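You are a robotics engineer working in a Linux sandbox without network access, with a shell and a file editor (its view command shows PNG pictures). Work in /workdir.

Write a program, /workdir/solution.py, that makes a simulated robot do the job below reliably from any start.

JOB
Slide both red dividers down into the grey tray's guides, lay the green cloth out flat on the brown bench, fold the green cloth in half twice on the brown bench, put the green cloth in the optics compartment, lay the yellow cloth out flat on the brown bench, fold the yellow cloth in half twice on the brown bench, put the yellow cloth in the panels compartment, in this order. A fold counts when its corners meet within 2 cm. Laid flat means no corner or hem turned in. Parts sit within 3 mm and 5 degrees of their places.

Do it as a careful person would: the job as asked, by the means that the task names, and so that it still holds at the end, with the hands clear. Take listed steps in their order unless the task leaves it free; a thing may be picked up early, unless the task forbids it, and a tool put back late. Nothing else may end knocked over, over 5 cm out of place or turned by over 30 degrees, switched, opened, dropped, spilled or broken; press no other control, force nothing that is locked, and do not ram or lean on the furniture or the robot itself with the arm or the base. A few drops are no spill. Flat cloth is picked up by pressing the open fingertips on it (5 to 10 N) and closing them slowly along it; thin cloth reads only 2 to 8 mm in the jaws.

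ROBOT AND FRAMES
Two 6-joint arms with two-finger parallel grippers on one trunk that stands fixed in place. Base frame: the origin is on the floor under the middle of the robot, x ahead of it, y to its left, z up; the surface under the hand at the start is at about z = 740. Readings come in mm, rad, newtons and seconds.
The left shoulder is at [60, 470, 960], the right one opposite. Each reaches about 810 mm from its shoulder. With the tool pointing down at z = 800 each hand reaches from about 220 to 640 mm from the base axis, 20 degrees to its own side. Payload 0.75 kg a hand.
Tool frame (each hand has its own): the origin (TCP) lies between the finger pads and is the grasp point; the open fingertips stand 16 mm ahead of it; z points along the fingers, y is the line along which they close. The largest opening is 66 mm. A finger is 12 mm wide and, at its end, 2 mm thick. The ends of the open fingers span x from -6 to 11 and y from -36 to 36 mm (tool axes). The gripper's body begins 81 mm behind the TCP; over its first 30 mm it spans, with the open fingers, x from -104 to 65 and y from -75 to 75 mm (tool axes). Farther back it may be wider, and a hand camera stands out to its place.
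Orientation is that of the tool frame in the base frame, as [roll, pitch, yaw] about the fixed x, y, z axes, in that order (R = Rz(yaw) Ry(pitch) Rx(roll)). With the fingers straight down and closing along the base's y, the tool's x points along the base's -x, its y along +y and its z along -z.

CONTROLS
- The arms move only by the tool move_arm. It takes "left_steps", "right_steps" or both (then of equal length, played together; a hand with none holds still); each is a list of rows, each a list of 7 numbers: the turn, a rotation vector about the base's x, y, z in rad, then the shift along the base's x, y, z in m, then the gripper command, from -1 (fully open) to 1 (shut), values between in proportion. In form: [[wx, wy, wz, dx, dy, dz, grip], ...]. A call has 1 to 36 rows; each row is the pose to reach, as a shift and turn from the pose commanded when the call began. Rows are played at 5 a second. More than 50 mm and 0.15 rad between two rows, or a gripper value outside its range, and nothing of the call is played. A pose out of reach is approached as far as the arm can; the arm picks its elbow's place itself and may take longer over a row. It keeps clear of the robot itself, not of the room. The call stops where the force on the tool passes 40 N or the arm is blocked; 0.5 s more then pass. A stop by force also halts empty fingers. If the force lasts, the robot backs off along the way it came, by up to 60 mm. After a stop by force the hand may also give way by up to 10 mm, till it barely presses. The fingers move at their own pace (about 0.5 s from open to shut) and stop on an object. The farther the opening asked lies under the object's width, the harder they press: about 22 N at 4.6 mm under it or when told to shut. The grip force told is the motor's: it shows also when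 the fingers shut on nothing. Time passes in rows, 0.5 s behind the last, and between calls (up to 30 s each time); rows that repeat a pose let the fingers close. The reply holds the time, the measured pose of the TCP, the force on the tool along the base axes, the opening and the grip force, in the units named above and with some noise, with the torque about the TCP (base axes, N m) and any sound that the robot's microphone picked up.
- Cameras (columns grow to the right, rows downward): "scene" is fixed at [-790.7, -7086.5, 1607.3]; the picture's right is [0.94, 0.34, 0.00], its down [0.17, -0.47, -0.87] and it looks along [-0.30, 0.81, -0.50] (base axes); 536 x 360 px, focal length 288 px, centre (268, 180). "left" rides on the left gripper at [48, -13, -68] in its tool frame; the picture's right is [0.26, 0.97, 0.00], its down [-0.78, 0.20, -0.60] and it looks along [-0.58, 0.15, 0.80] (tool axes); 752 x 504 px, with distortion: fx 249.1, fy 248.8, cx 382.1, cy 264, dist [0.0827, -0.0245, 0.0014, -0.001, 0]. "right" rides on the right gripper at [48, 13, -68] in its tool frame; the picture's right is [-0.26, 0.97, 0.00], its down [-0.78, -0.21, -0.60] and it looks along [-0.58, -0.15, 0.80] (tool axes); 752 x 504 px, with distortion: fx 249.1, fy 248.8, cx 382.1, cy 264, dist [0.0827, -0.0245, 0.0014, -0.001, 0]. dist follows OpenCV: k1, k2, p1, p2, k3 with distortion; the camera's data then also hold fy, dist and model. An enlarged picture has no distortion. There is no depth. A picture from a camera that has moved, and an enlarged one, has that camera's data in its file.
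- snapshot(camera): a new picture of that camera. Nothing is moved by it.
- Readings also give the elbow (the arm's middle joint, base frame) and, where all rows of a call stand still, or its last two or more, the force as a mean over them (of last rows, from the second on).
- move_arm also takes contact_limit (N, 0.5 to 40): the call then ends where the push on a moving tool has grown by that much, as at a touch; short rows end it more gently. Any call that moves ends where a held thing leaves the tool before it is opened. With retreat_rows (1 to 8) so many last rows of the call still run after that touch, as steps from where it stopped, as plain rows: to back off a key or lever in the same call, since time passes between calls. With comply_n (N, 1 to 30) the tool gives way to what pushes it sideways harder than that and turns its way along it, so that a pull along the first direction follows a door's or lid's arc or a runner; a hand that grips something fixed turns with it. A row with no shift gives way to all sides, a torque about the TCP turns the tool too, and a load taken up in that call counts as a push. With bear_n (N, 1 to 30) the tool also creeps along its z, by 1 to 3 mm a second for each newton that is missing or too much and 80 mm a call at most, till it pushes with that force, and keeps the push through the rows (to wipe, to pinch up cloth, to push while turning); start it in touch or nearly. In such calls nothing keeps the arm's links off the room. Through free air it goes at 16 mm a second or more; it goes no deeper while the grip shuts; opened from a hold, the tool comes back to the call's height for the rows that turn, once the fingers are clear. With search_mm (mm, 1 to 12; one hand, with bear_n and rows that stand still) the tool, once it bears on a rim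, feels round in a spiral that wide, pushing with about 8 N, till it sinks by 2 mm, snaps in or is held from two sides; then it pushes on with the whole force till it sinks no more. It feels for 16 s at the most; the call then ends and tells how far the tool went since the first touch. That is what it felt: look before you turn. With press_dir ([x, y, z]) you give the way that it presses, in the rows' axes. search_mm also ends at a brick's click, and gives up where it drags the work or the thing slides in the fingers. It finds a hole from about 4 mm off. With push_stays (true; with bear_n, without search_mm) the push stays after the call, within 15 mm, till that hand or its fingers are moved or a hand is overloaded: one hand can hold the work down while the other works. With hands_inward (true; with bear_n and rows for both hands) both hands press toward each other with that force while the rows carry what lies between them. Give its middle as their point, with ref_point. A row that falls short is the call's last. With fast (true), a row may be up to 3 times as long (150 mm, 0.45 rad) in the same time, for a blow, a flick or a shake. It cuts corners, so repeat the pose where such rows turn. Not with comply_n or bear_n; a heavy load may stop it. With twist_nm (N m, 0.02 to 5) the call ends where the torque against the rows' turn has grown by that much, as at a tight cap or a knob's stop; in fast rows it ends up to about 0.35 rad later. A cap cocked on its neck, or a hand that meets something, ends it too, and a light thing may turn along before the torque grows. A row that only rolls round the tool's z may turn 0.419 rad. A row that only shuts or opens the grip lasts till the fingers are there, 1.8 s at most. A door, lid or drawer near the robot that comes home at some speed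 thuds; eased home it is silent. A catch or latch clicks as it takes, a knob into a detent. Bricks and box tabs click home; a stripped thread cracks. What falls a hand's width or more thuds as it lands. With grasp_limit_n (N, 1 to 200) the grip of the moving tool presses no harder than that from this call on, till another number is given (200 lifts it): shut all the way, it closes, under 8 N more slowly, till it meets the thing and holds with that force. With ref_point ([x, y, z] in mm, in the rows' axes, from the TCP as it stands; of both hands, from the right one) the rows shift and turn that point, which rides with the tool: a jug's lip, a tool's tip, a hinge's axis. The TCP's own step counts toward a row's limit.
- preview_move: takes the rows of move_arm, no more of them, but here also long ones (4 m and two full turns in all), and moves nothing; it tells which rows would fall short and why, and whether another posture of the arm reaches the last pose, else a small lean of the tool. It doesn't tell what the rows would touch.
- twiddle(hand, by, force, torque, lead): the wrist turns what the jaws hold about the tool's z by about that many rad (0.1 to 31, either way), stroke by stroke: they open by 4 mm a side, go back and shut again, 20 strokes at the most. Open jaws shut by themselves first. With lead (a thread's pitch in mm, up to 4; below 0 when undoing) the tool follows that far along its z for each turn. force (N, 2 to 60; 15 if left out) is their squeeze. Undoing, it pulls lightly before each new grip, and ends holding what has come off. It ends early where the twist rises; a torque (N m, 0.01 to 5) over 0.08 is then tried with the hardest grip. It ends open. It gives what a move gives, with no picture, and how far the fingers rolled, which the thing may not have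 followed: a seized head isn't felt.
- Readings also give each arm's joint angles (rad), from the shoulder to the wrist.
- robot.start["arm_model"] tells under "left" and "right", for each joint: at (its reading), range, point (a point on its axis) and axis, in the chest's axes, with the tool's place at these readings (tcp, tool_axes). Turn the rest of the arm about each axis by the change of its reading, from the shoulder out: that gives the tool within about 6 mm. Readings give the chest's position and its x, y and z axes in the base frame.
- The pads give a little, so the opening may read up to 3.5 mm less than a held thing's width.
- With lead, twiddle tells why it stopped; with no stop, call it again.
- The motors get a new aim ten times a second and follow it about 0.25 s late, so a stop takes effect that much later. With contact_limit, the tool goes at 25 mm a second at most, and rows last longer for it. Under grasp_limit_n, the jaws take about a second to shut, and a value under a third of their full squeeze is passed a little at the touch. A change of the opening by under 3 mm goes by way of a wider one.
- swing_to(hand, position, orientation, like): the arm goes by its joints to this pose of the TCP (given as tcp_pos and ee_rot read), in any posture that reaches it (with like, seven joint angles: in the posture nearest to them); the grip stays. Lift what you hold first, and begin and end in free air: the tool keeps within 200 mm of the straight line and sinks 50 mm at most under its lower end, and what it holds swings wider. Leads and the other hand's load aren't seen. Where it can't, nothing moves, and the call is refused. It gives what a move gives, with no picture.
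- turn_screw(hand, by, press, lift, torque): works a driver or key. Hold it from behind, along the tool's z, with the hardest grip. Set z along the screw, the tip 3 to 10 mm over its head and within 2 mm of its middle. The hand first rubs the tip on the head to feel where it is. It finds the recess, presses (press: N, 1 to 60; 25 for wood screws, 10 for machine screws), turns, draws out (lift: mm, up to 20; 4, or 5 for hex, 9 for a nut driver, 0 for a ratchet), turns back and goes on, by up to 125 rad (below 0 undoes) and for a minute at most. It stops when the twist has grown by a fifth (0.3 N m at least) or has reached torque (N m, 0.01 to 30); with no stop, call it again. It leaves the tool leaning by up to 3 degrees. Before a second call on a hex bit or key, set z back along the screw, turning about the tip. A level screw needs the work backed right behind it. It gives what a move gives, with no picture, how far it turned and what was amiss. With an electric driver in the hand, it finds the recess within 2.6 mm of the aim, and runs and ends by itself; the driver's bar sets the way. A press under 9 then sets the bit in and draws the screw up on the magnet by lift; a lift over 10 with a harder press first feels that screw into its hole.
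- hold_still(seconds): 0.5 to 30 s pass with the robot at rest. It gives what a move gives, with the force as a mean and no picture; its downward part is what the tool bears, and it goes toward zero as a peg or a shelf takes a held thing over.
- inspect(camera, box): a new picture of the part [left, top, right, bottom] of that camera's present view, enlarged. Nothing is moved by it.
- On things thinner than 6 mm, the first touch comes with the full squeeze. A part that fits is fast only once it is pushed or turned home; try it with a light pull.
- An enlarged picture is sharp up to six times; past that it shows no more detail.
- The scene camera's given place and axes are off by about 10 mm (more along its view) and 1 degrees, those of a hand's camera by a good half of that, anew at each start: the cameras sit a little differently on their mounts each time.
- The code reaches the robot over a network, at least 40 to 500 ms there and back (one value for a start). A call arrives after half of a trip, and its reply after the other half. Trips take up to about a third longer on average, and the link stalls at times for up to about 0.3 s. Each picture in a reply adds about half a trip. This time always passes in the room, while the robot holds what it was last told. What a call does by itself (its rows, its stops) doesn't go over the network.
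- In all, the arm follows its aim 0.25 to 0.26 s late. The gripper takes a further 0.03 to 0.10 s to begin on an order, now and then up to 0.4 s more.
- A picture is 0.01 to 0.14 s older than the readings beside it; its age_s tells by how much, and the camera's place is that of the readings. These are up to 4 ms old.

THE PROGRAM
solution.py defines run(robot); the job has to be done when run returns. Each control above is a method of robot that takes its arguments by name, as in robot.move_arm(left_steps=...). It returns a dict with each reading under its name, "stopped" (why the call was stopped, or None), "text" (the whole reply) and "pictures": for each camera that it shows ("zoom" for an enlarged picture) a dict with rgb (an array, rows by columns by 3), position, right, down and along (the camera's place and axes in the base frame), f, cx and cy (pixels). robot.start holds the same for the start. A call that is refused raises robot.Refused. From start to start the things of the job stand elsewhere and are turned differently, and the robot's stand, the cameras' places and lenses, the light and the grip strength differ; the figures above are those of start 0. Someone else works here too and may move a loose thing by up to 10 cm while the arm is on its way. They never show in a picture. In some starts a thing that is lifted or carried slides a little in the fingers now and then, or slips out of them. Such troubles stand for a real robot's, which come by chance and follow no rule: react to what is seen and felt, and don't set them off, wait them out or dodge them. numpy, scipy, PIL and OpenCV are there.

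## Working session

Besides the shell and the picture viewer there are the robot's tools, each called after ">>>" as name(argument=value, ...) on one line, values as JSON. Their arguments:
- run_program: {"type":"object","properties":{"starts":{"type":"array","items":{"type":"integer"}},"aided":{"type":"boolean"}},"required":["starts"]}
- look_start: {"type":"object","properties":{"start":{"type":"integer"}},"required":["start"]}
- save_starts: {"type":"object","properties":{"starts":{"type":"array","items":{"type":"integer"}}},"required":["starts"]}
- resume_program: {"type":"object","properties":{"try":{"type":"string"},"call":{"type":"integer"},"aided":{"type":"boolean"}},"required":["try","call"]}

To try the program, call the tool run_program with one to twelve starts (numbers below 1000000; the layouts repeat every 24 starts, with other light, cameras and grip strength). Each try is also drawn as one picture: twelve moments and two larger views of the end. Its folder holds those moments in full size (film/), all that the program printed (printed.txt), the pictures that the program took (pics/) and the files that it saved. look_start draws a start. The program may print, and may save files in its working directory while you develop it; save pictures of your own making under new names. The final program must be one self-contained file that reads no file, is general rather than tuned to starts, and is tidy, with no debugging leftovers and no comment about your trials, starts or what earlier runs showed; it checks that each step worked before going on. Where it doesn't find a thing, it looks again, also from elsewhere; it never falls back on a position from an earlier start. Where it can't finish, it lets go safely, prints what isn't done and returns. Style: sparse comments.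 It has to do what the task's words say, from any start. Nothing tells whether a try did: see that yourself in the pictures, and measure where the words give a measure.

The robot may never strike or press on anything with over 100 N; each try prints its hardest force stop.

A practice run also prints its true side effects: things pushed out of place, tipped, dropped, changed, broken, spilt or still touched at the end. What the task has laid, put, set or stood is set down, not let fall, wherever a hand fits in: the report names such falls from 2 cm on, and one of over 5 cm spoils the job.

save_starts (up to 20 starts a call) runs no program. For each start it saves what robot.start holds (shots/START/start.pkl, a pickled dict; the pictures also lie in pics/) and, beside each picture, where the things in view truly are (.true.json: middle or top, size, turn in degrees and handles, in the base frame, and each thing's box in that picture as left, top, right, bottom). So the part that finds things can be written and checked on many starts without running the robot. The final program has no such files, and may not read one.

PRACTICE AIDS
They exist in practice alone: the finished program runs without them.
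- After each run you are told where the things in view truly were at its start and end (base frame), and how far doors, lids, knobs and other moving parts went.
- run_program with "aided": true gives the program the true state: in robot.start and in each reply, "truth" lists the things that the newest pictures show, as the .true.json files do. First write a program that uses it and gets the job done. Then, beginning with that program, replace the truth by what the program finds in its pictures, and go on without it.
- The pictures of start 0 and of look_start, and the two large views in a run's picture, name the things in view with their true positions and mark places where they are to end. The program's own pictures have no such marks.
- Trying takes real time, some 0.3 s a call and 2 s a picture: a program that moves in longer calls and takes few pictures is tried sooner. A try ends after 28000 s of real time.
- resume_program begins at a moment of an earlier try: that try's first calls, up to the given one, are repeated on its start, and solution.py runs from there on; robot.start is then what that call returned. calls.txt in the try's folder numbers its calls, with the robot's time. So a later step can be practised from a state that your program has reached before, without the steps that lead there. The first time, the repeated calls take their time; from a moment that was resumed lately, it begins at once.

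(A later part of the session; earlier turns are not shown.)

```bash
cd /workdir && cat src/p4_cell.py src/p5_dividers.py
```

```text
TRAVEL_HEIGHT = 110.0
OVERVIEWS = (0, 4, 7, 8)


def survey_pose(arm, x, y, z, yaw, lean):
    tip = vec(x, y * arm.side, z)
    bearing = arm.bearing(tip)
    return tip, tool_rotation(bearing + arm.side * yaw, lean * direction(bearing))


def compartments(tray):
    """The middles of the two large compartments, the nearer one first."""
    return tray.centre[:2] + np.outer([-1, 1], tray.R[:2, 0]) * np.sign(tray.R[0, 0]) * COMPARTMENT_OFFSET


class Cell(Motion):
    """The robot at its bench: looking, and getting about safely."""

    def __init__(self, robot):
        super().__init__(robot)
        self.scene = None

    def snap(self, arm, around=None):
        """A picture of the arm's camera; given points, only the part that holds them, enlarged."""
        box = None
        if around is not None:
            blank = View(self.robot.start["pictures"][arm.name], arm)
            blank.told = arm.read_p + arm.read_R @ arm.told_mount[0], arm.read_R @ arm.told_mount[1]
            blank.place()
            pixels, size = blank.project(around), np.array(blank.rgb.shape[1::-1])
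            zoom = np.clip((size / np.ptp(pixels, axis=0)).min(), 1, 5)
            corner = np.clip((pixels.min(0) + pixels.max(0) - size / zoom) / 2, 0, size - size / zoom)
            box = [int(c) for c in np.r_[corner, corner + size / zoom]] if zoom > 1.3 else None
        reply = self.robot.inspect(camera=arm.name, box=box) if box else self.robot.snapshot(camera=arm.name)
        if not box:
            arm.follow(reply["pictures"][arm.name])
        view = View(reply["pictures"]["zoom" if box else arm.name], arm)
        trace_view(view, reply, "zoom" if box else "snap")  #dbg
        return view

    def survey(self):
        """Looks round from several postures and fits the scene and the arms' errors."""
        views = []
        for shift in (0.0, 0.3):
            for x, y, z, yaw, lean in SURVEY_POSES:
                self.move({arm: [survey_pose(arm, x, y, z, yaw - shift, lean)] for arm in self.arms}, rest=1)
                views += [self.snap(arm) for arm in self.arms]
            try:
                self.scene = Scene(self.arms, views)
            except Failure as failure:
                print(failure)
                continue
            if self.scene.misfit < 0.0015 and self.scene.support > 0.6:
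                views = [view for i, view in enumerate(views[-2 * len(SURVEY_POSES):]) if i // 2 in OVERVIEWS]
                for view in views:
                    view.place()
                return views
        raise Failure("the bench and the tray couldn't be measured")

    def rest_pose(self, arm):
        tip = vec(330, 330 * arm.side, BENCH_Z + 240)
        return tip, tool_rotation(arm.bearing(tip))

    def park(self, arm):
        if norm(arm.tip - self.rest_pose(arm)[0]) > 30:
            self.go({arm: self.rest_pose(arm)})

    def route(self, arm, tip, R, *opening, height=TRAVEL_HEIGHT):
        """Waypoints that rise to a safe height, cross, and come down to the pose."""
        here, now = arm.pose
        path, level = [], BENCH_Z + height
        if norm(tip[:2] - here[:2]) > 40 or norm(rotvec(R @ now.T)) > 0.5:
            if here[2] < level - 10:
                path.append((raised(here, height), now))
            if tip[2] < level - 10:
                path.append((raised(tip, height), R, *opening))
        return path + [(tip, R, *opening)]

    def travel(self, goals, height, **options):
        """Moves the hands together, or one after the other where their ways cross."""
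        routes = {arm: self.route(arm, *goal, height=height) for arm, goal in goals.items()}
        plans = [routes] + [routes | {late: [late.pose] * len(routes[early]) + routes[late]}
                            for early, late in permutations(routes, 2)]
        for plan in plans[:-1]:
            with suppress(Failure):
                return self.move(plan, **options)
        return self.move(plans[-1], **options)

    def go(self, goals, height=TRAVEL_HEIGHT, **options):
        if not self.travel(goals, height, **options):
            trace("go stopped")  #dbg
            self.move({arm: [(arm.tip + [25 * (stand_gap(*arm.pose) < 20), 0, 30], arm.pose[1])] for arm in goals})
            if not self.travel(goals, height + 30, **options):
                raise Failure("an arm is blocked on its way")

    def viewpoint(self, arm, target, height=430.0, back=230.0):
        """A pose with the camera this high and about this far back, the target clear of the fingers."""
        sight = unit(vec(-0.27, 0.11 * arm.side, 0.96))
        for extra in range(0, 500, 20):
            way = direction(arm.bearing(target))
            eye = raised(target[:2] - way * (back + extra), height)
            pitch = np.arctan2(back + extra, eye[2] - target[2]) - np.arctan2(-sight[0], sight[2])
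            R = tool_rotation(heading(way), pitch * way) @ rot(vec(np.arcsin(sight[1]), 0, 0))
            tip = eye + R @ (TIP - arm.mount[0])
            if arm.ease(tip, R) > 0.3:
                return tip, R
            if norm(eye[:2] - arm.shoulder[:2]) < 330:
                break
        return self.rest_pose(arm)

    def let_go(self):
        """Opens both hands where they are and draws them up and back."""
        for arm in self.arms:
            if arm.opening < 25:
                self.set_opening({arm: 28}, rows=2)
        self.go({arm: (*self.rest_pose(arm), MAX_OPENING) for arm in self.arms})

    def look_round(self):
        """Pictures of the whole working part of the bench."""
        views = []
        for x, y, z, yaw, lean in (SURVEY_POSES[i] for i in OVERVIEWS):
            self.go({arm: survey_pose(arm, x, y, z, yaw, lean) + (MAX_OPENING,) for arm in self.arms}, rest=1)
            views += [self.snap(arm) for arm in self.arms]
        self.scene.track_tray(views, self.scene.sketch_tray(views))
        return views

    def look_into_tray(self):
        """Two pictures from over the tray's middle, facing either way across it."""
        arm, views = self.right, []
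        for _ in range(3):
            for way in sorted((1, -1), key=lambda way: way * (arm.pose[1][:, 0] @ self.scene.tray.R[:, 1])):
                facing = way * self.scene.tray.R[:2, 1]
                tip = raised(self.scene.tray.centre[:2] - 50 * facing - 13 * across(facing), 150)
                R = arm.reaching(tip, heading(facing), lean=-0.15 * facing)
                if R is None:
                    raise Failure("the tray is out of reach")
                self.go({arm: (tip, R, MAX_OPENING)}, rest=1)
                views.append(self.snap(arm))
            if self.scene.track_tray(views[-2:]) < 15:
                break
        return views[-2:]

    def look_at_compartment(self, middle):
        arm = self.right
        self.go({arm: (*self.viewpoint(arm, raised(middle), height=300, back=60), MAX_OPENING)}, rest=1)
        return self.snap(arm, ring(middle, 130))
GRIP_INSET = 48.0
GRIP_DEPTH = 22.0


def red_edges(view, others=()):
    """The outline of what is red, but for that of these other dividers."""
    image, masks = view.colours()[0], view.masks()
    points, normals = edge_points(masks["red"], image[..., 0] - 1.25 * image[..., 1], 2)
    outside = points + 4 * normals
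    keep = ~sample(view.fingers(3) | masks["green"] | masks["yellow"], outside)
    edges = view.edges(points[keep], normals[keep])
    for box in others:
        edges = edges.without(box.corners()[box.outline(view.p)], view.p, view.R, 3.5 / norm(box.centre - view.p))
    return edges


def fit_held(box, pose, sights):
    """A divider in the fingers: where it was, unless a slid or turned one explains clearly more."""
    fits = [(1.12, fit_box(box, sights, [1.5, 0.5, 1.2, 0.02, 0.015, 0.008], (0.02, 0.01, 0.005))[0])]
    for angle in (0, 0.12, -0.12, 0.3, -0.3):
        turn = pose[1][:, 1] * angle
        guess = box.moved((rot(turn) - np.eye(3)) @ (box.centre - pose[0] + 10 * pose[1][:, 2]), turn)
        fits.append((1, fit_box(guess, sights, [8, 0.3, 6, 0.01, 0.12, 0.005], (0.12, 0.06, 0.03, 0.015, 0.008, 0.004))[0]))

    def support(fit):
        which = [edges.match(fit.corners()[fit.outline(p)], p, R, 0.006)[1] for edges, p, R in sights]
        return np.sqrt(np.bincount(np.concatenate(which), minlength=1)).sum()

    trace("fit_held", [round(support(fit), 1) for _, fit in fits])  #dbg
    return max(fits, key=lambda fit: fit[0] * support(fit[1]))[1]


def red_share(box, views):
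    """The share of the box that shows red, of what no finger hides."""
    inner = np.array([[x, y, z] for x in np.linspace(-0.93, 0.93, 15) for y in (-0.4, 0.4) for z in (-0.7, 0, 0.7)])
    red = seen = 0
    for view in views:
        pixels = view.project(box.centre + (inner * box.half) @ box.R.T)
        masks = view.masks()
        clear = view.shows(pixels) & ~sample(view.fingers(3) | masks["green"] | masks["yellow"], pixels)
        red, seen = red + sample(masks["red"], pixels)[clear].sum(), seen + clear.sum()
    return red / max(seen, 20)


def stands(box):
    return abs(box.R[2, 2]) > 0.94


def find_dividers(views, bench):
    """The dividers that the views show, standing or lying, as boxes."""
    plan = Plan(bench.centre, np.ptp(bench.corners(), axis=0)[:2] / 2, 3)
    heights = (8, 22, 38, 55)
    red, seen = np.zeros((2, len(heights)) + plan.xy.shape[:2])
    for view in views:
        masks = view.masks()
        clear = ~(view.fingers(3) | masks["green"] | masks["yellow"])
        for i, height in enumerate(heights):
            laid = plan.lookup(view, height)
            red[i] += laid(masks["red"])
            seen[i] += laid(clear)
    filled = (red >= 0.7 * seen) & (red >= 1)
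    sights = [(red_edges(view), view.p, view.R) for view in views]
    standing, flat = np.eye(3), rot(vec(np.pi / 2, 0, 0))
    found = []
    for cases, least in (([(filled[:3].all(0), standing, 22)], 0.88),
                         ([(filled[0], flat, 7), (filled[1], flat, 24), (filled[2], flat, 40),
                           (filled[1:3].all(0), standing, 30), (filled[2:].all(0), standing, 52)], 0.7)):
        boxes = [fit_box(guess, sights, [15, 6, 6, 0.3, 0.1, 0.1], (0.06, 0.03, 0.015, 0.008, 0.005))[0]
                 for footprint, *pose in cases for guess in divider_guesses(plan, footprint, *pose)]
        boxes = [box for box in boxes if red_share(box, views) > 0.8]
        while boxes and len(found) < 2:
            support, share, box = max(((*explained(box, sights), box) for box in boxes), key=lambda fit: fit[0] * fit[1] ** 2)
            trace("candidate", box.centre, box.R[2], support, share)  #dbg
            boxes.remove(box)
            if support > 40 and share > least and all(norm(other.centre - box.centre) > 25 for other in found):
                found.append(box)
                sights = [(edges.without(box.corners()[box.outline(p)], p, R, 0.012), p, R) for edges, p, R in sights]
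        if len(found) == 2:
            break
    trace("dividers", [(b.centre, round(np.degrees(heading(b.R[:, 0])), 1), round(b.R[2, 2], 2)) for b in found])  #dbg
    return found


def divider_guesses(plan, footprint, posture, height):
    for blob in blobs(footprint, 60)[:3]:
        xy = plan.xy[blob]
        for _ in range(2):
            if len(xy) >= 60:
                centre, yaw, reach = longest_strip(xy, 2 * np.abs(posture[1]) @ DIVIDER_HALF)
                for along in (reach[0] + DIVIDER_HALF[0], reach[1] - DIVIDER_HALF[0]):
                    guess = Box(raised(centre + direction(yaw) * along, height), rot_z(yaw) @ posture, DIVIDER_HALF)
                    yield guess
                xy = xy[guess.clearance(xy) > 8]


def explained(box, sights):
    """How many edge points lie right on a box's outline, and their share of those round it."""
    counts = [sum(len(edges.match(box.corners()[box.outline(p)], p, R, tolerance)[0]) for edges, p, R in sights)
              for tolerance in (0.005, 0.04)]
    return counts[0], counts[0] / max(counts[1], 1)


def longest_strip(xy, width):
    """The middle, heading and ends of the strip of this width that holds most of the points."""
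    best = (0,)
    for yaw in np.arange(0, np.pi, 0.03):
        side = np.sort(xy @ across(direction(yaw)))
        counts = np.searchsorted(side, side + width) - np.arange(len(side))
        if counts.max() > best[0]:
            best = counts.max(), yaw, side[counts.argmax()] + width / 2
    _, yaw, side = best
    inside = xy[np.abs(xy @ across(direction(yaw)) - side) <= width / 2 + 0.1]
    along = (inside - inside.mean(0)) @ direction(yaw)
    return inside.mean(0), yaw, (along.min(), along.max())


def cloth_near(views, points, radius=14):
    """Whether most views that show the surroundings of one of these points show cloth there."""
    ring = points[:, None, :2] + radius * direction(np.arange(8) * np.pi / 4)
    cloth = seen = 0
    for view in views:
        pixels, masks = view.project(raised(ring, 6)), view.masks()
        shown = [sample(mask, pixels) & view.shows(pixels) for mask in (masks["green"] | masks["yellow"], masks["wood"])]
        cloth, seen = cloth + shown[0], seen + (shown[0] | shown[1])
    return bool((cloth > 0.75 * seen).any())
```

```bash
cd /workdir && cat src/p6_insert.py src/pb_run.py
```

```text
CARRY_HEIGHT = 57.0
GUIDE_HEIGHT = 29.0
ROUNDS = 8
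# Steps into the guides: shift along, and place and depth of the leading lower edge; roll.
ENTRY = [(0, -4, 5, 0.27), (3.5, -4, 5.5, 0.27), (-3.5, -3.5, 6, 0.27), (0, -2, 6.5, 0.27), (0, 3.5, 9, 0.27),
         (0, 2, 13, 0.1), (0, 0, 16, 0)]
# Where to aim, try after try: along the slot, and across it toward the robot.
AIMS = [(0, 0), (0, 3.5), (3, 1.5), (-3, 1.5), (0, -2.5), (5.5, 0), (-5.5, 0)]


def in_hand(box, pose):
    return Box((box.centre - pose[0]) @ pose[1], pose[1].T @ box.R, box.half)


def in_world(held, pose):
    return Box(pose[0] + pose[1] @ held.centre, pose[1] @ held.R, held.half)


def hand_for(held, box):
    """The hand's pose that puts the held thing where this box is."""
    R = box.R @ held.R.T
    return box.centre - R @ held.centre, R


def upright(xy, yaw, foot=0.0):
    return Box(raised(xy, foot + DIVIDER_HALF[2]), rot_z(yaw), DIVIDER_HALF)


def ends(box):
    return box.centre + np.outer([1, -1], box.R[:, 0]) * DIVIDER_HALF[0]


def gap_to(box, other):
    return min(norm(ends(box) - ends(other)).max(), norm(ends(box) - ends(other)[::-1]).max())


def in_guides(box, slot, height=2.5, play=8.0):
    """Whether a divider stands in this slot with neither end more than this above its seat."""
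    along, aside, above = np.abs(slot.local(ends(box))).max(0)
    return stands(box) and along < DIVIDER_HALF[0] + 4.5 and aside < play and above < height


class DividerWork:
    def __init__(self, cell, views):
        self.cell, self.held = cell, None
        self.take_stock(views)

    def slot(self, side):
        tray = self.cell.scene.tray
        return upright(tray.centre + side * SLOT_OFFSET * tray.R[:, 0], heading(tray.R[:, 1]), TRAY_FLOOR - BENCH_Z)

    def take_stock(self, views):
        self.views = views
        found = find_dividers(views, self.cell.scene.bench)
        self.loose = [box for box in found if self.cell.scene.tray.clearance(box.centre) > 0]
        self.empty = [1, -1]
        if len(self.loose) < 2:
            self.check_tray()

    def check_tray(self):
        """Looks into the tray from two sides and presses down what stands high in its guides."""
        cell, arm = self.cell, self.cell.right
        for attempt in range(3):
            views = cell.look_into_tray()
            sights = [(red_edges(view), view.p, view.R) for view in views]
            fitted = {side: fit_box(self.slot(side), sights, [1.5, 1.5, 10, 0.02, 0.08, 0.01],
                                    (0.06, 0.03, 0.015, 0.008, 0.004)) for side in (1, -1)}
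            fitted = {side: box for side, (box, support) in fitted.items() if support.sum() > 40
                      and red_share(box, views) > 0.65 and in_guides(box, self.slot(side), GUIDE_HEIGHT - 3)}
            trace("in tray", {side: self.slot(side).local(ends(box)) for side, box in fitted.items()}, [(t["centre"], t["tilt"]) for t in truth("divider")])  #dbg
            [trace_box(view, *fitted.values()) for view in views]  #dbg
            high = [box for side, box in fitted.items() if not in_guides(box, self.slot(side))]
            nearly = [box for side, box in fitted.items() if box in high and in_guides(box, self.slot(side), 9, 4.5)]
            if not nearly or attempt == 2:
                break
            for box in nearly:
                self.press_down(arm, box)
        self.empty = [side for side in (1, -1) if side not in fitted or not in_guides(fitted[side], self.slot(side))]
        self.loose = [box for box in self.loose if cell.scene.tray.clearance(box.centre) > 0] + high
        if len(self.loose) < len(self.empty):
            self.loose += [box for box in find_dividers(views, cell.scene.bench) if cell.scene.tray.clearance(box.centre) <= 0
                           and all(norm(box.centre - other.centre) > 15 for other in fitted.values())]

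    def press_down(self, arm, box):
        cell = self.cell
        spot = box.centre + (max(ends(box), key=lambda end: end[2]) - box.centre) * 0.7 + UP * DIVIDER_HALF[2]
        R = tool_rotation(arm.bearing(spot) + wrap(heading(box.R[:, 1]) - arm.bearing(spot), np.pi))
        cell.go({arm: (spot + 12 * UP, R, 0)}, rest=1)
        cell.settle({arm: (spot + 8 * UP, R)})
        cell.move({arm: [(raised(spot, TRAY_FLOOR - BENCH_Z + 2 * DIVIDER_HALF[2] - 12), R)]}, step=4, rest=1)
        cell.move({arm: [(spot + 30 * UP, R)]}, step=15)

    def run(self):
        for _ in range(ROUNDS):
            try:
                if self.empty:
                    self.advance()
                    if not self.empty:
                        self.check_tray()
                if not self.empty:
                    return
            except Failure as failure:
                trace("FAIL", failure)  #dbg
                self.recover()
        raise Failure("the dividers aren't both in their guides")

    def recover(self):
        for arm in self.cell.arms:
            if self.held and arm.opening == 0 and arm.width > 7:
                box = in_world(self.held, arm.pose)
                if self.cell.scene.tray.clearance(box.centre) > 0 or box.corners()[:, 2].min() > TRAY_FLOOR + GUIDE_HEIGHT + 5:
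                    self.cell.move({arm: [(raised(arm.tip, CARRY_HEIGHT + 25), arm.pose[1])]}, step=12)
                    with suppress(Failure):
                        self.set_aside(arm)
        self.held = None
        self.cell.let_go()
        self.take_stock(self.cell.look_round())

    def advance(self):
        """Puts one divider in, or brings it to where the right hand can take it."""
        cell = self.cell
        for arm in (cell.right, cell.left):
            grips = [(grip[0], box) for box in self.loose if stands(box) for grip in [self.grip(arm, box)] if grip]
            if grips:
                break
        else:
            raise Failure("no divider can be taken")
        self.pick(arm, min(grips, key=lambda option: option[0])[1])
        if arm is cell.right:
            self.insert(arm, self.empty[0])
        else:
            self.set_aside(arm)

    def grip(self, arm, box):
        """Cost, tip and orientation of the plainest way to take a standing divider, or None."""
        axis, options = unit(box.R[:2, 0]), []
        others = [other for other in self.loose if other is not box]
        if self.cell.scene.tray.clearance(box.centre) > -20:
            others.append(self.cell.scene.tray)
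        for way in (axis, -axis):
            for inset in (GRIP_INSET, 32, 68, 88, 18):
                tip = box.centre - np.r_[way, 0] * (DIVIDER_HALF[0] - inset) + UP * (DIVIDER_HALF[2] - GRIP_DEPTH)
                fingers = tip[:2] + np.outer([-18, 18], across(way))
                room = min([other.clearance(fingers).min() for other in others] + [30])
                cost = abs(inset - GRIP_INSET) / 80 + max(0, 20 - room) / 8 + 2 * cloth_near(self.views, fingers)
                options += [(cost + abs(along) + 3 * abs(aside), tip, heading(way), along * way + aside * across(way))
                            for along in np.arange(-3, 4) * 0.15 for aside in np.arange(-3, 4) * 0.1
                            if abs(aside) < 0.25 or arm is self.cell.left]
        for cost, tip, yaw, lean in sorted(options, key=lambda option: option[0]):
            R = tool_rotation(yaw, lean)
            if arm.ease(tip + 70 * UP, R) > 0 and min(arm.ease(tip + h * UP, R, exact=True) for h in (0, 70)) > 0.2:
                return cost, tip, R
        return None

    def others(self):
        return self.loose + [self.slot(side) for side in (1, -1) if side not in self.empty]

    def refit(self, box, view, spread):
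        found, support = fit_box(box, [(red_edges(view, self.others()), view.p, view.R)], spread,
                                 (0.12, 0.06, 0.03, 0.015, 0.008, 0.004))
        share = red_share(found, [view])
        trace("refit", box.local(found.centre), np.degrees(rotvec(box.R.T @ found.R)), support, share)  #dbg
        trace_box(view, box, found)  #dbg
        if support.sum() < 30 or share < 0.45:
            raise Failure("the divider isn't where it should be")
        return found

    def pick(self, arm, box):
        cell = self.cell
        self.loose.remove(box)
        for _ in range(3):
            grip = self.grip(arm, box)
            if grip is None:
                raise Failure("the divider is out of reach")
            _, tip, R = grip
            cell.park(cell.other(arm))
            cell.go({arm: (tip + 50 * UP, R, 44)}, rest=1)
            before, box = box, self.refit(box, cell.snap(arm), [10, 10, 1.5, 0.01, 0.02, 0.1])
            if gap_to(before, box) < 8:
                break
        tip = box.centre + box.R[:, 0] * box.local(tip)[0] + UP * (DIVIDER_HALF[2] - GRIP_DEPTH)
        if not cell.move({arm: [(tip + 30 * UP, R, 34), (tip, R)]}, step=12, rest=1):
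            raise Failure("the fingers met something over the divider")
        cell.set_opening({arm: 0}, rows=3)
        trace("grasp", arm.name, arm.width, arm.tip - tip, yaw_and_lean(R)[1], box.local(tip))  #dbg
        if not 7 < arm.width < 16:
            raise Failure("the fingers missed the divider")
        held = in_hand(box, arm.pose)
        side, along = vec(0, np.sign(held.R[1, 1]), 0), unit(held.R[:, 0] * [1, 0, 1])
        self.held = Box(held.centre * [1, 0, 1], np.stack([along, side, np.cross(along, side)], 1), DIVIDER_HALF)
        lift = max(CARRY_HEIGHT + BENCH_Z - box.corners()[:, 2].min(), 20)
        cell.move({arm: [(tip + lift * UP, R)]}, step=14, rest=1)
        if self.check_hold(arm).corners()[:, 2].min() < BENCH_Z + 20:
            raise Failure("the divider didn't come up")

    def carry(self, arm, boxes, **options):
        return self.cell.move({arm: [hand_for(self.held, box) for box in boxes]}, rest=1, **options)

    def check_hold(self, arm, view=None):
        """Measures how the divider sits in the fingers, and gives its place."""
        if arm.width < 7:
            raise Failure("the divider slipped out")
        view = view or self.cell.snap(arm)
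        seen = fit_held(in_world(self.held, arm.pose), arm.pose, [(red_edges(view, self.others()), view.p, view.R)])
        trace_box(view, in_world(self.held, arm.pose), seen)  #dbg
        if red_share(seen, [view]) < 0.45:
            raise Failure("the divider has turned in the fingers")
        self.held = in_hand(seen, arm.pose)
        trace("held", self.held.centre, "world", seen.centre, np.degrees(rotvec(seen.R)), [(t["centre"], t["yaw"], t["tilt"]) for t in truth("divider")])  #dbg
        return seen

    def half_turn(self, arm, place):
        """No turn or a half turn of the place, whichever the hand takes better."""
        def merit(turn):
            tip, R = hand_for(self.held, place.moved(UP * CARRY_HEIGHT, turn))
            return 6 * min(arm.ease(tip, R), 0.6) - abs(arm.joints(tip - R @ TIP, R)[0][5] - arm.q[5]) / 2

        return max((0 * UP, np.pi * UP), key=merit)

    def insert(self, arm, side):
        cell, aims = self.cell, list(AIMS)
        turn = self.half_turn(arm, self.slot(side))
        for _ in range(len(AIMS) + 2):
            self.carry(arm, [self.slot(side).moved(UP * (CARRY_HEIGHT - 4), turn)], step=28)
            view = cell.snap(arm)
            self.check_hold(arm, view)
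            if cell.scene.track_tray([view]) < 10 and aims:
                if self.enter(arm, self.slot(side).moved(0, turn), *aims.pop(0)):
                    self.release(arm)
                    return self.empty.remove(side)
                cell.move({arm: [(raised(arm.tip, CARRY_HEIGHT + 20), arm.pose[1])]}, step=10)
        raise Failure("the divider doesn't go into its guides")

    def enter(self, arm, slot, *aim):
        """Dips one lower edge into the guides, slides it up to their ribs, rights the divider and lets it down."""
        inward = np.sign((arm.shoulder - slot.centre) @ slot.R[:, 1])
        slot, edge = slot.moved(slot.R[:, :2] @ (aim * vec(1, inward))), DIVIDER_HALF * [0, inward, -1]

        def place(along, aside, depth, roll):
            R = slot.R @ rot(vec(-inward * roll, 0, 0))
            return Box(slot.centre + slot.R @ (edge + [along, inward * aside, GUIDE_HEIGHT - depth]) - R @ edge, R, slot.half)

        over = place(0, ENTRY[0][1], -6, ENTRY[0][3])
        self.carry(arm, [over.moved(8 * UP), over], step=10, turn=0.08)
        self.cell.settle({arm: hand_for(self.held, over)}, within=1.3, tries=2)
        trace("over", over.local(in_world(self.held, arm.pose).centre))  #dbg
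        free = self.carry(arm, [place(*step) for step in ENTRY], step=3.5, turn=0.05)
        here = in_world(self.held, arm.pose)
        trace("entered", aim, slot.local(ends(here)).ravel(), arm.force)  #dbg
        if not (free and arm.width > 7 and in_guides(here, slot, GUIDE_HEIGHT - 9, 4)):
            return False
        self.carry(arm, [upright(here.centre, heading(here.R[:, 0]), TRAY_FLOOR - BENCH_Z - 2)], step=5)
        trace("seated", slot.local(ends(in_world(self.held, arm.pose))).ravel(), arm.force)  #dbg
        return in_guides(in_world(self.held, arm.pose), slot, 8)

    def release(self, arm):
        self.cell.set_opening({arm: 28}, rows=2)
        self.cell.move({arm: [(arm.tip + 35 * UP, arm.pose[1]), (arm.tip + 75 * UP, arm.pose[1], 50)]}, step=18, rest=1)
        self.held = None

    def set_aside(self, arm):
        """Stands the held divider on a free place that both hands reach."""
        cell, options = self.cell, []
        for x in range(300, 561, 20):
            for y in range(-120, 121, 20):
                for yaw in np.arange(-3, 3) * np.pi / 3 + np.pi / 2:
                    points = vec(x, y) + np.outer(np.linspace(-90, 90, 7), direction(yaw))
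                    room = min([other.clearance(points).min() for other in self.loose + [cell.scene.tray]]
                               + [-cell.scene.bench.clearance(points).max(), 45])
                    far = norm(points[2:5] - cell.right.shoulder[:2]).min()
                    options.append((max(far, 560) - 6 * room + 20 * abs(np.cos(yaw)), yaw, points))
        for _, yaw, points in sorted(options, key=lambda option: option[0]):
            place = upright(points[3], yaw)
            if min(arm.ease(*hand_for(self.held, place.moved(UP * h))) for h in (0, CARRY_HEIGHT)) > 0.3 \
                    and not cloth_near(self.views, points):
                break
        else:
            raise Failure("there is no place for the divider")
        self.carry(arm, [place.moved(UP * CARRY_HEIGHT)], step=28)
        self.check_hold(arm)
        self.carry(arm, [place.moved(UP * 10)], step=15)
        self.carry(arm, [place.moved(-UP * 2)], step=4)
        self.release(arm)
        self.loose.append(self.refit(place, cell.snap(arm), [3, 3, 4, 0.03, 0.05, 0.03]))
CLOTHS = (("green", "OPTICS"), ("yellow", "PANELS"))


def lettering(ink):
    """A line of print, cut out and brought to a standard size and contrast."""
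    left, top, width, height = cv2.boundingRect((ink > 0.5 * ink.max()).astype(np.uint8))
    line = cv2.resize(ink[top:top + height, left:left + width].astype(np.float32), (96, 20), interpolation=cv2.INTER_AREA)
    line = cv2.GaussianBlur(line, (0, 0), 1.2)
    return (line - line.mean()) / (line.std() + 1e-6)


def label_likeness(view, tray, middle, words):
    """How much the label on a compartment's floor looks like each of the words."""
    offsets = Plan((0, 0), COMPARTMENT_HALF[::-1] - 12, 0.5).xy[..., ::-1] @ tray.R[:2, :2].T
    pixels = view.project(raised(middle + offsets, TRAY_FLOOR - BENCH_Z)).astype(np.float32)
    floor = cv2.remap(view.rgb.mean(2).astype(np.float32), pixels[..., 0], pixels[..., 1], cv2.INTER_LINEAR)
    paper = cv2.morphologyEx(floor, cv2.MORPH_CLOSE, disc(8))
    labels = blobs(shrunk(paper > (np.median(paper) + np.percentile(paper, 98)) / 2, 3), 3000)
    if not labels:
        return np.zeros(len(words))
    seen = lettering((paper - floor) * labels[0])
    printed = [lettering(cv2.putText(np.zeros((100, 400), np.uint8), word, (10, 70), cv2.FONT_HERSHEY_SIMPLEX, 2, 255, 8))
               for word in words]
    return vec(*(max((seen * line).mean(), (seen[::-1, ::-1] * line).mean()) for line in printed))


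def read_labels(cell, words):
    """The index of each word's compartment."""
    for _ in range(3):
        near, far = (label_likeness(cell.look_at_compartment(middle), cell.scene.tray, middle, words)
                     for middle in compartments(cell.scene.tray))
        lead = near[0] + far[1] - near[1] - far[0]
        trace("labels", near, far)  #dbg
        if abs(lead) > 0.15:
            return (0, 1) if lead > 0 else (1, 0)
        cell.look_into_tray()
    raise Failure("the compartments' labels can't be read")


def run(robot):
    cell = Cell(robot)
    left_to_do = ["both dividers into their guides"] + [f"the {colour} cloth into {word}" for colour, word in CLOTHS]
    try:
        views = cell.survey()
        trace_start(robot, cell)  #dbg
        DividerWork(cell, views).run()
        left_to_do.pop(0)
        places = read_labels(cell, [word for _, word in CLOTHS])
        cell.let_go()
        first, second = (ClothWork(cell, colour, views) for colour, _ in CLOTHS)
        second.make_room(first.where)
        for work, place in zip((first, second), places):
            work.run(place)
            left_to_do.pop(0)
    except (Failure, robot.Refused) as failure:
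        trace_failure(failure)  #dbg
        print(f"Not done: {', '.join(left_to_do)} ({failure}).")
    with suppress(Failure, robot.Refused):
        cell.let_go()
```

```bash
cd /workdir && cat src/p7_sheet.py src/p8_hands.py
```

```text
CLOTH_SIDE = 262.0


class Tip:
    """A point that stands out of a silhouette."""

    def __init__(self, index, xy, outward, angle):
        self.index, self.xy, self.outward, self.angle, self.held = index, xy, outward, angle, False
        # Where a fold crosses a hem the outline is blunt; a corner is square or sharper.
        self.trust = 0.5 * np.clip((2.2 - angle) / 0.55, 0.1, 1)


class Sheet:
    """A cloth's silhouette on the bench, with its outline anticlockwise at every mm."""

    def __init__(self, views, colour, tray, centre, reach=380.0, cell=1.5, height=2.0):
        self.views, self.colour, self.plan = views, colour, Plan(centre, reach, cell)
        cloth, bare = np.zeros((2,) + self.plan.xy.shape[:2], bool)
        on_tray = tray.clearance(self.plan.xy) < 4
        for view in views:
            masks, laid = view.masks(), self.plan.lookup(view, height)
            cloth |= laid(masks[colour])
            bare |= laid(masks["wood"] & ~masks[colour]) | on_tray & laid(~masks[colour] & ~view.fingers(3))
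        parts = blobs(opened(cloth & ~bare, 1), 300 / cell ** 2)
        if not parts:
            raise Failure(f"the {colour} cloth isn't in sight")
        self.mask = parts[0]
        self.outline = evenly_spaced(self.plan.world(max(contours(self.mask, cv2.RETR_EXTERNAL), key=len)[::-1]))
        self.sure = sample(grown(bare, 5 / cell), self.plan.cells(self.outline))
        self.points = self.plan.xy[self.mask]
        self.centre, self.cover = self.points.mean(0), len(self.points) * (cell / CLOTH_SIDE) ** 2

    def tips(self, *first):
        """The outline's convex points: those of the indices given, then the sharpest first."""
        loop, tips = self.outline, []
        chords = [(np.roll(loop, span, 0) - loop, np.roll(loop, -span, 0) - loop) for span in (14, 28)]
        angles = np.mean([(heading(back) - heading(on)) % (2 * np.pi) for back, on in chords], 0)
        for i in [*first, *np.argsort(angles)]:
            if angles[i] > 2.5 and len(tips) > 2:
                break
            if all(abs(wrap(i - tip.index, len(loop))) > 35 for tip in tips):
                tips.append(Tip(i, loop[i], -unit(unit(chords[1][0][i]) + unit(chords[1][1][i])), angles[i]))
        return tips

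    def waviness(self, a, b):
        """How far the outline strays from the straight line, from one tip on to another."""
        part = np.roll(self.outline, -a.index, 0)[:(b.index - a.index) % len(self.outline)]
        return np.abs((part - a.xy) @ across(unit(b.xy - a.xy))).max()

    def measures(self):
        """The corners of its quadrangle, the sides' lengths, and how far the outline keeps off each corner."""
        corners = quadrangle(self.outline)
        return corners, norm(np.roll(corners, -1, 0) - corners), norm(self.outline[:, None] - corners).min(0)

    def edge(self, index):
        """A point of the outline, and the way out of the cloth there."""
        before, point, after = self.outline[(index + np.array([-10, 0, 10])) % len(self.outline)]
        return point, across(unit(before - after))

    def rim_seen(self, view):
        """Where a view shows the cloth's edge against the bench."""
        masks = view.masks()
        pixels = np.vstack([np.zeros((0, 2))] + contours(masks[self.colour]))
        keep = sample(grown(masks["wood"] & ~masks[self.colour], 4) & ~view.fingers(5), pixels) & view.shows(pixels, 3)
        return view.on_plane(pixels[keep], 2.0)[:, :2]

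    def motion_seen(self, views, xy, radius, spread, shift=(0.0, 0.0)):
        """How the outline round this point has moved, as a function of points, and how well it fits then."""
        points = np.vstack([self.rim_seen(view) for view in views])
        points = points[norm(points - xy - shift) < radius]
        points = points[np.unique(np.rint(points / 1.5), axis=0, return_index=True)[1]]
        normals = across(unit(np.roll(self.outline, 3, 0) - np.roll(self.outline, -3, 0)))
        x = start = np.r_[shift, 0]

        def undone(y):
            return xy + (points - xy - y[:2]) @ rot_z(y[2])[:2, :2]

        for scale in (16, 8, 4, 2, 1.5) if len(points) > 15 else ():
            nearest = norm(undone(x)[:, None] - self.outline).argmin(1)
            x = robust_fit(lambda y: ((undone(y) - self.outline[nearest]) * normals[nearest]).sum(1), x, spread,
                           scale, start, 20 / len(points) * max(1, scale / 3) ** 2, steps=2)
        misfit = np.median(norm(undone(x) - self.outline[nearest])) if len(points) > 15 else np.inf
        trace("motion", x[:2], np.degrees(x[2]), misfit, len(points))  #dbg
        return lambda point: xy + x[:2] + rot_z(x[2])[:2, :2] @ (point - xy), misfit


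def evenly_spaced(loop):
    loop = gaussian_filter1d(loop, 1.0, axis=0, mode="wrap")
    loop = np.vstack([loop, loop[:1]])
    way = np.r_[0, np.cumsum(norm(np.diff(loop, axis=0)))]
    at = np.arange(0, way[-1])
    return np.stack([np.interp(at, way, loop[:, 0]), np.interp(at, way, loop[:, 1])], 1)


def quadrangle(outline):
    """The corners of the four lines that follow an outline best: far left, near left, near right, far right."""
    centre, yaw, half = rectangle(outline)
    if abs(yaw) > np.pi / 4:
        yaw, half = wrap(yaw, np.pi / 2), half[::-1]
    lines = []
    for k in range(4):
        normal = direction(yaw + k * np.pi / 2)
        along, out = (outline - centre) @ across(normal), (outline - centre) @ normal
        keep = (np.abs(along) < 0.85 * half[1 - k % 2]) & (out > 0.6 * half[k % 2])
        x = vec(half[k % 2], 0)
        for scale in (10, 4, 2):
            x = robust_fit(lambda y: out[keep] - y[0] - y[1] * along[keep], x, [50, 0.3], scale, prior=x)
        lines.append(np.r_[normal - x[1] * across(normal), x[0]])
    return np.array([centre + np.linalg.solve([a[:2], b[:2]], [a[2], b[2]]) for a, b in zip(lines, lines[1:] + lines[:1])])


def overshoot(outline, corners):
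    """How far an outline stands out of a quadrangle."""
    return ((corners - outline[:, None]) * across(unit(np.roll(corners, -1, 0) - corners))).sum(2).max()


def hang_length(view, colour, top):
    """How far a cloth hangs below the point that holds it."""
    parts = blobs(view.masks()[colour], 60)
    if not parts:
        raise Failure(f"the {colour} cloth isn't in sight")
    rays, facing = view.rays(np.vstack(contours(parts[0]))) @ view.R.T, unit((top - view.p) * [1, 1, 0])
    points = view.p + rays * ((top - view.p) @ facing / np.maximum(rays @ facing, 1e-3))[:, None]
    return top[2] - points[:, 2].min()
PINCH_PUSH, SMOOTH_PUSH = 7.0, 5.0
SCOOP_GAP = 8.0
MOST_TILT = 0.3
LIFTED_X = 385.0
CORNER_INSET = 13
HEM_DEPTH = 24.0


class Grip:
    """A way to take cloth: the open fingers stand either side of xy, along the line jaw.

    In a scoop the finger that jaw points to stands a step lower, on the bare bench, and pushes the
    edge, with all its layers, against the other one. Fingers that both stand on cloth take its top layer.
    """

    def __init__(self, xy, jaw, opening, strictness=1.0, steps=(0.0, 0.0), facing=(0.0, 0.0), trust=0.0):
        self.xy, self.jaw, self.opening, self.strictness, self.steps = xy, jaw, opening, strictness, steps
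        self.facing, self.trust, self.scoops = facing, trust, any(steps)


def scoop(edge, outward, depth, facing=(0.0, 0.0), steps=(1.0, 0.0)):
    return Grip(edge - outward * (depth - SCOOP_GAP) / 2, outward, depth + SCOOP_GAP, 3.5, steps, facing, 1.0)


def tilt_turn(outward, step, opening):
    """The turn that sets the outer finger this step lower."""
    return rot(min(step / max(opening, 1), MOST_TILT) * np.cross(UP, outward))


def hem_grips(sheet, first, last):
    """Scoops at both ends of the hem between these indices of the outline, the hands facing each other."""
    along, grips = unit(sheet.outline[last] - sheet.outline[first]), []
    for index, way in ((first, 1), (last, -1)):
        edge, outward = sheet.edge(index + way * CORNER_INSET)[0], sheet.edge(index + way * 24)[1]
        grips.append(scoop(edge, unit(outward - across(along)), HEM_DEPTH, way * along))
    return grips


def tip_grip(tip):
    return Grip(tip.xy - 15 * tip.outward, across(tip.outward), 38, trust=tip.trust)


def top_grip(tip):
    return Grip(tip.xy - 38 * tip.outward, across(tip.outward), 44, 0.5, trust=tip.trust)


class Hands:
    """The ways of taking, carrying and laying down cloth."""

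    def __init__(self, cell):
        self.cell = cell

    def grip_poses(self, arm, grip):
        """Costs and poses with the jaws level, as near to the grip's line as the reach allows."""
        tip, facing, options = raised(grip.xy), heading(across(grip.jaw)), []
        for yaw in facing + np.arange(24) * np.pi / 12:
            for lean in (0, 0.15, -0.15, 0.3, -0.3, 0.45, -0.45, 0.6, -0.6):
                cost = grip.strictness * abs(wrap(yaw - facing, np.pi)) + 1.5 * abs(abs(lean) - 0.3 * (not grip.scoops)) \
                    + 0.15 * abs(wrap(yaw - arm.bearing(tip)))
                R = tool_rotation(yaw, lean * direction(yaw))
                if cost < 3.6 and direction(yaw) @ grip.facing >= 0 and min(arm.ease(tip, R), arm.ease(tip + 30 * UP, R)) > 0.25 \
                        and self.can_stand(tip, R, grip.opening):
                    options.append((cost, tip, R))
        return sorted(options, key=lambda option: option[0])

    def can_stand(self, tip, R, opening):
        """Whether both fingers are on the bench or in the tray, with nothing of the hand on the tray's rim."""
        scene = self.cell.scene
        fingers = tip + np.array([[x, side * (opening / 2 + y), z] for side in (1, -1)
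                                  for x, y, z in ((5, 2, 0), (-5, 2, 0), (-20, 17, -38), (13, 17, -38))]) @ R.T
        gaps = scene.tray.clearance(fingers)
        return (gaps.min() > 4 or gaps.max() < -8) and scene.bench.clearance(fingers[[0, 1, 4, 5]]).max() < 2 \
            and self.tray_gap(tip, R) > 2

    def tray_gap(self, tip, R):
        """How far the gripper's body keeps off the tray and its dividers."""
        body = tip + np.array([[x, y, -97] for x in (-104, -20, 65) for y in (-70, -35, 0, 35, 70)]) @ R.T
        return np.maximum(self.cell.scene.tray.clearance(body), body[:, 2] - TRAY_FLOOR - 2 * DIVIDER_HALF[2]).min()

    def plan(self, grips):
        """The cost of the best poses for these grips that keep the arms apart, and the poses; or None."""
        cell = self.cell
        left, right = ([(cost, (tip, R), arm.spheres(tip, R)) for cost, tip, R in
                        (self.grip_poses(arm, grips[arm])[:40] if arm in grips else [(0, *cell.rest_pose(arm))])]
                       for arm in cell.arms)
        for a, b in sorted(((a, b) for a in left for b in right), key=lambda pair: pair[0][0] + pair[1][0]):
            if spheres_gap(a[2], b[2]) > 25:
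                return a[0] + b[0], {arm: pose for arm, pose in zip(cell.arms, (a[1], b[1])) if arm in grips}
        return None

    def take(self, grips, sheet=None, floor=0.0, push=PINCH_PUSH, widenings=(0, 5, 12)):
        """Takes the cloth with these grips; a hand that misses tries again, wider.

        Given the sheet, a close look first makes sure that it still lies as it did.
        """
        cell, plan = self.cell, self.plan(grips)
        if not plan:
            raise Failure("the cloth is out of reach")
        idle = {arm: cell.rest_pose(arm) for arm in cell.arms}
        for wider in widenings:
            poses, openings, outwards = {}, {}, {}
            for arm, (tip, R) in plan[1].items():
                if not wider or not self.holds(arm):
                    outward = outwards[arm] = grips[arm].scoops * np.sign(R[:2, 1] @ grips[arm].jaw) * R[:, 1]
                    openings[arm] = min(grips[arm].opening + wider, MAX_OPENING)
                    poses[arm] = tip + floor * UP - outward * wider / 2, tilt_turn(outward, grips[arm].steps[0], openings[arm]) @ R
            if poses:
                cell.go(idle | {arm: (tip + 30 * UP, R, openings[arm]) for arm, (tip, R) in poses.items()}, height=90, rest=1)
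                if sheet:
                    poses = {arm: (tip + self.shift(sheet, arm, tip), R) for arm, (tip, R) in poses.items()}
                self.pinch(poses, outwards, {arm: grips[arm].steps for arm in poses}, push)
            idle = {}
        trace_miss(self, grips)  #dbg
        self.check_hold(grips)

    def shift(self, sheet, arm, tip):
        moved, misfit = sheet.motion_seen([self.cell.snap(arm)], tip[:2], 40, [4, 4, 0.02])
        shift = moved(tip[:2]) - tip[:2]
        if 4 < misfit < np.inf or norm(shift) > 16:
            raise Failure("the cloth has moved")
        return np.r_[shift, 0]

    def pinch(self, poses, outwards, steps, push):
        """Presses the open fingertips down, closes them, in a scoop toward the inner one, and lifts a little."""
        cell, above = self.cell, {arm: (tip + 12 * UP, R) for arm, (tip, R) in poses.items()}
        cell.move({arm: [pose] for arm, pose in above.items()}, step=14, rest=1)
        cell.settle(above, within=1.3, tries=2)
        cell.move({arm: [(tip + (2 + 5 * norm(R[:2, 2])) * UP, R)] for arm, (tip, R) in poses.items()},
                  step=5, rest=2, push=push)
        slides, tracks = {arm: -outwards[arm] * arm.opening / 2 for arm in poses}, {arm: [] for arm in poses}
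        rows = max(int(arm.opening / (2.7 if any(steps[arm]) else 5)) for arm in poses)
        for arm in poses:
            level = tilt_turn(outwards[arm], outwards[arm] @ arm.pose[1][:, 1] * -arm.pose[1][2, 1], 1).T @ arm.read_R
            for share in np.minimum(np.arange(1, rows + 3) / rows, 1):
                R = tilt_turn(outwards[arm], np.interp(share, [0, 1], steps[arm]), max((1 - share) * arm.opening, 12)) @ level
                tracks[arm].append((arm.read_p + share * slides[arm] + (arm.read_R - R) @ TIP, R, (1 - share) * arm.opening, push))
        cell.play(tracks)
        trace("closed", [((arm.tip - poses[arm][0] - slides[arm]).round(1).tolist(), arm.width) for arm in poses])  #dbg
        cell.move({arm: [(tip + 1.2 * slides[arm] + 20 * UP, R)] for arm, (tip, R) in poses.items()}, step=7, rest=1)
        trace("took", [(arm.name[0], arm.width, int(np.degrees(yaw_and_lean(R)[0])), round(float(norm(yaw_and_lean(R)[1])), 2)) for arm, (tip, R) in poses.items()])  #dbg

    @staticmethod
    def holds(arm):
        return arm.opening == 0 and arm.width > 0.5

    def check_hold(self, arms):
        for arm in arms:
            if not self.holds(arm):
                raise Failure(f"the {arm.name} hand doesn't hold the cloth")

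    @staticmethod
    def held_pose(arm, tip, yaw, lean=(0.0, 0.0), wanted=0.6):
        lean = min(lean[0], (tip[0] - STAND_FRONT - 94) / 100), lean[1]
        R = arm.reaching(tip, yaw, max_lean=0.95, lean=lean, wanted=wanted)
        if R is None:
            raise Failure(f"the cloth is out of the {arm.name} hand's reach")
        return tip, R

    def release(self, arms, outward, sweep=20.0, rise=10.0, opening=50.0):
        """Opens a little toward the held edge, wipes it over, and opens wide on the way up."""
        paths, outward = {}, np.r_[outward, 0]
        for arm in arms:
            tip, R = arm.pose
            paths[arm] = [(*self.held_pose(arm, tip + far * outward + up * UP, *yaw_and_lean(R), wanted=0.3), width) for far, up, width in
                          ((9, 2, 20), (9 + sweep, 3 + rise, 20), (9 + sweep, 40, 20), (9 + sweep, 75, opening))]
        self.cell.move({arm: path[:1] for arm, path in paths.items()}, step=3.5, rest=1)
        self.cell.move({arm: path[1:] for arm, path in paths.items()}, step=9)

    def touch(self, poses):
        """Comes down on these poses and presses lightly."""
        cell = self.cell
        cell.go({arm: cell.rest_pose(arm) for arm in cell.arms}
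                | {arm: (tip + 45 * UP, R, 0) for arm, (tip, R) in poses.items()}, height=90)
        cell.move({arm: [(tip + 14 * UP, R)] for arm, (tip, R) in poses.items()}, step=14, rest=1)
        cell.move({arm: [(tip + (3 + 5 * norm(R[:2, 2])) * UP, R)] for arm, (tip, R) in poses.items()}, step=5, rest=2, push=SMOOTH_PUSH)

    def draw_apart(self, grips, gain):
        """Presses both hands' fingertips on the cloth and slides them this much farther apart."""
        cell, (left, right), plan = self.cell, self.cell.arms, self.plan(grips)
        if not plan:
            return
        poses = plan[1]
        self.touch(poses)
        way, span = unit((left.tip - right.tip) * [1, 1, 0]), norm(left.tip - right.tip) + gain
        for _ in range(3):
            missing = span - norm(left.tip - right.tip)
            trace("apart", gain, missing)  #dbg
            if missing > 2.5:
                shifts = np.linspace(0, missing / 2, int(missing / 5) + 2)[1:]
                cell.play({arm: [(arm.read_p + arm.side * far * way, arm.read_R, 0, SMOOTH_PUSH) for far in [*shifts, shifts[-1]]]
                           for arm in poses})
        cell.move({arm: [(arm.tip + 40 * UP, R)] for arm, (_, R) in poses.items()}, step=12)

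    def smooth(self, corners, reach):
        """Holds the cloth down with one finger while the other one strokes a corner (point, way out) flat."""
        cell = self.cell
        plan = corners and self.plan({arm: Grip(xy - (reach - 4) * outward, outward, reach, 2.5, (1.0, 0.0))
                                      for arm, (xy, outward) in corners.items()})
        if not plan:
            return
        ways = {arm: np.sign(R[:2, 1] @ corners[arm][1]) * R[:, 1] for arm, (_, R) in plan[1].items()}
        poses = {arm: (tip, tilt_turn(ways[arm], -2.5, reach) @ R) for arm, (tip, R) in plan[1].items()}
        self.touch(poses)
        openings = np.minimum(np.arange(5, reach + 12, 5), reach)
        cell.play({arm: [(arm.read_p + (ways[arm] / 2 + 0.03 * UP) * w, arm.read_R, w, SMOOTH_PUSH) for w in openings] for arm in poses})
        cell.move({arm: [(arm.tip + 40 * UP, R)] for arm, (tip, R) in poses.items()}, step=12)

    def pair_poses(self, middle, span, yaws, turn=0.0, lean=(0.0, 0.0)):
        """Both hands this far apart, the left one at left when turn is 0, their fingers leaning inward."""
        way = across(direction(turn))
        for inward in np.interp(span, [140, 230], [0.5, 0.2]) + np.arange(5) * 0.1:
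            poses = {arm: self.held_pose(arm, middle + np.r_[way, 0] * arm.side * span / 2, yaws[arm],
                                         np.array(lean) - way * arm.side * inward) for arm in self.cell.arms}
            if hands_gap(*poses.values()) > 22:
                break
        return poses

    def move_pair(self, steps, **options):
        self.cell.move({arm: [poses[arm] for poses in steps] for arm in self.cell.arms}, **options)

    def lift_pair(self, middle):
        """Carries what both hands hold to hang across the robot's front; gives the hands' yaws there."""
        left, right = arms = self.cell.arms
        start, span = (left.tip + right.tip) / 2, norm(left.tip - right.tip)
        turn = wrap(heading(left.tip - right.tip) - np.pi / 2)
        now = {arm: arm.bearing(arm.tip) + wrap(yaw_and_lean(arm.pose[1])[0] - arm.bearing(arm.tip)) for arm in arms}
        rise = {arm: self.held_pose(arm, raised(arm.tip, 70), *yaw_and_lean(arm.pose[1])) for arm in arms}
        for kept in (1, 0.6, 0.3, 0):
            yaws = {arm: arm.side * np.clip(arm.side * kept * (now[arm] - turn), -2.4, 0.9) for arm in arms}
            with suppress(Failure):
                steps = [self.pair_poses(start + (middle - start) * vec(share, share, high), span,
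                                         {arm: now[arm] + share * (yaws[arm] - now[arm]) for arm in arms}, turn * (1 - share))
                         for share, high in ((0.15, 0.6), (0.45, 0.9), (0.75, 1), (1, 1))]
                self.move_pair([rise] + steps, step=26)
                trace("lifted", kept, np.degrees([turn, *yaws.values()]).round(), span, left.width, right.width)  #dbg
                return yaws
        raise Failure("the hands can't lift the cloth together")

    def pair_way(self, way, y, yaws):
        """Poses along (x, height, forward lean), with the hands turned to the front or moved off the tray if they must be."""
        span = norm(self.cell.left.tip - self.cell.right.tip)
        for aside, share in product((0, 25, 50, 75), (1, 0.6, 0.3, 0)):
            with suppress(Failure):
                steps = [self.pair_poses(raised((x, y + aside), height), span, {arm: share * yaws[arm] for arm in yaws}, lean=(lean, 0))
                         for x, height, lean in way]
                if min(min(hands_gap(*poses.values()), self.tray_gap(*poses[self.cell.right]) + 4) for poses in steps) > 10:
                    trace("pair_way", aside, share)  #dbg
                    return steps
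        raise Failure("the hands can't lay the cloth together")

    def fling(self, y, near, yaws):
        """Swings the hanging cloth forward and brings it down toward the robot, trailing."""
        steps = self.pair_way([(LIFTED_X, 300, 0.4), (505, 300, 0.45), (628, 300, 0.5), (628, 300, 0.5), (540, 217, 0.5),
                               (451, 133, 0.5), (near + 70, 50, 0.4), (near + 22, 16, 0.15), (near, 10, 0)], y, yaws)
        self.move_pair(steps[:1], rest=2)
        self.move_pair(steps[1:-2], step=140, turn=0.4, fast=True)
        self.move_pair(steps[-2:], step=18, rest=1)

    def drape(self, y, edge, far, yaws):
        """Lets the cloth down in front of the bench and draws it up over the edge, so that it trails flat."""
        steps = self.pair_way([(edge - 28, 300, -0.4), (edge - 20, 165, -0.5), (edge + 45, 85, -0.5), (edge + 130, 38, -0.35),
                               (far - 30, 16, -0.1), (far, 11, 0)], y, yaws)
        self.move_pair(steps, step=26, rest=1)

    def stretch(self, most):
        """Draws the hands apart step by step till the cloth holds them back."""
        left, right = arms = self.cell.arms
        way, span = unit(left.tip - right.tip), norm(left.tip - right.tip)
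        if span > most - 12:
            return
        for _ in range(14):
            self.cell.move({arm: [(arm.tip + arm.side * 9 * way, arm.pose[1])] for arm in arms}, step=5)
            before, span = span, norm(left.tip - right.tip)
            if span - before < 9 or span > most - 9 or not all(map(self.holds, arms)):
                break
        self.cell.move({arm: [(arm.tip - arm.side * (18 - span + before) / 2 * way, arm.pose[1])] for arm in arms})
        trace("stretch", span, norm(left.tip - right.tip), left.width, right.width)  #dbg
```

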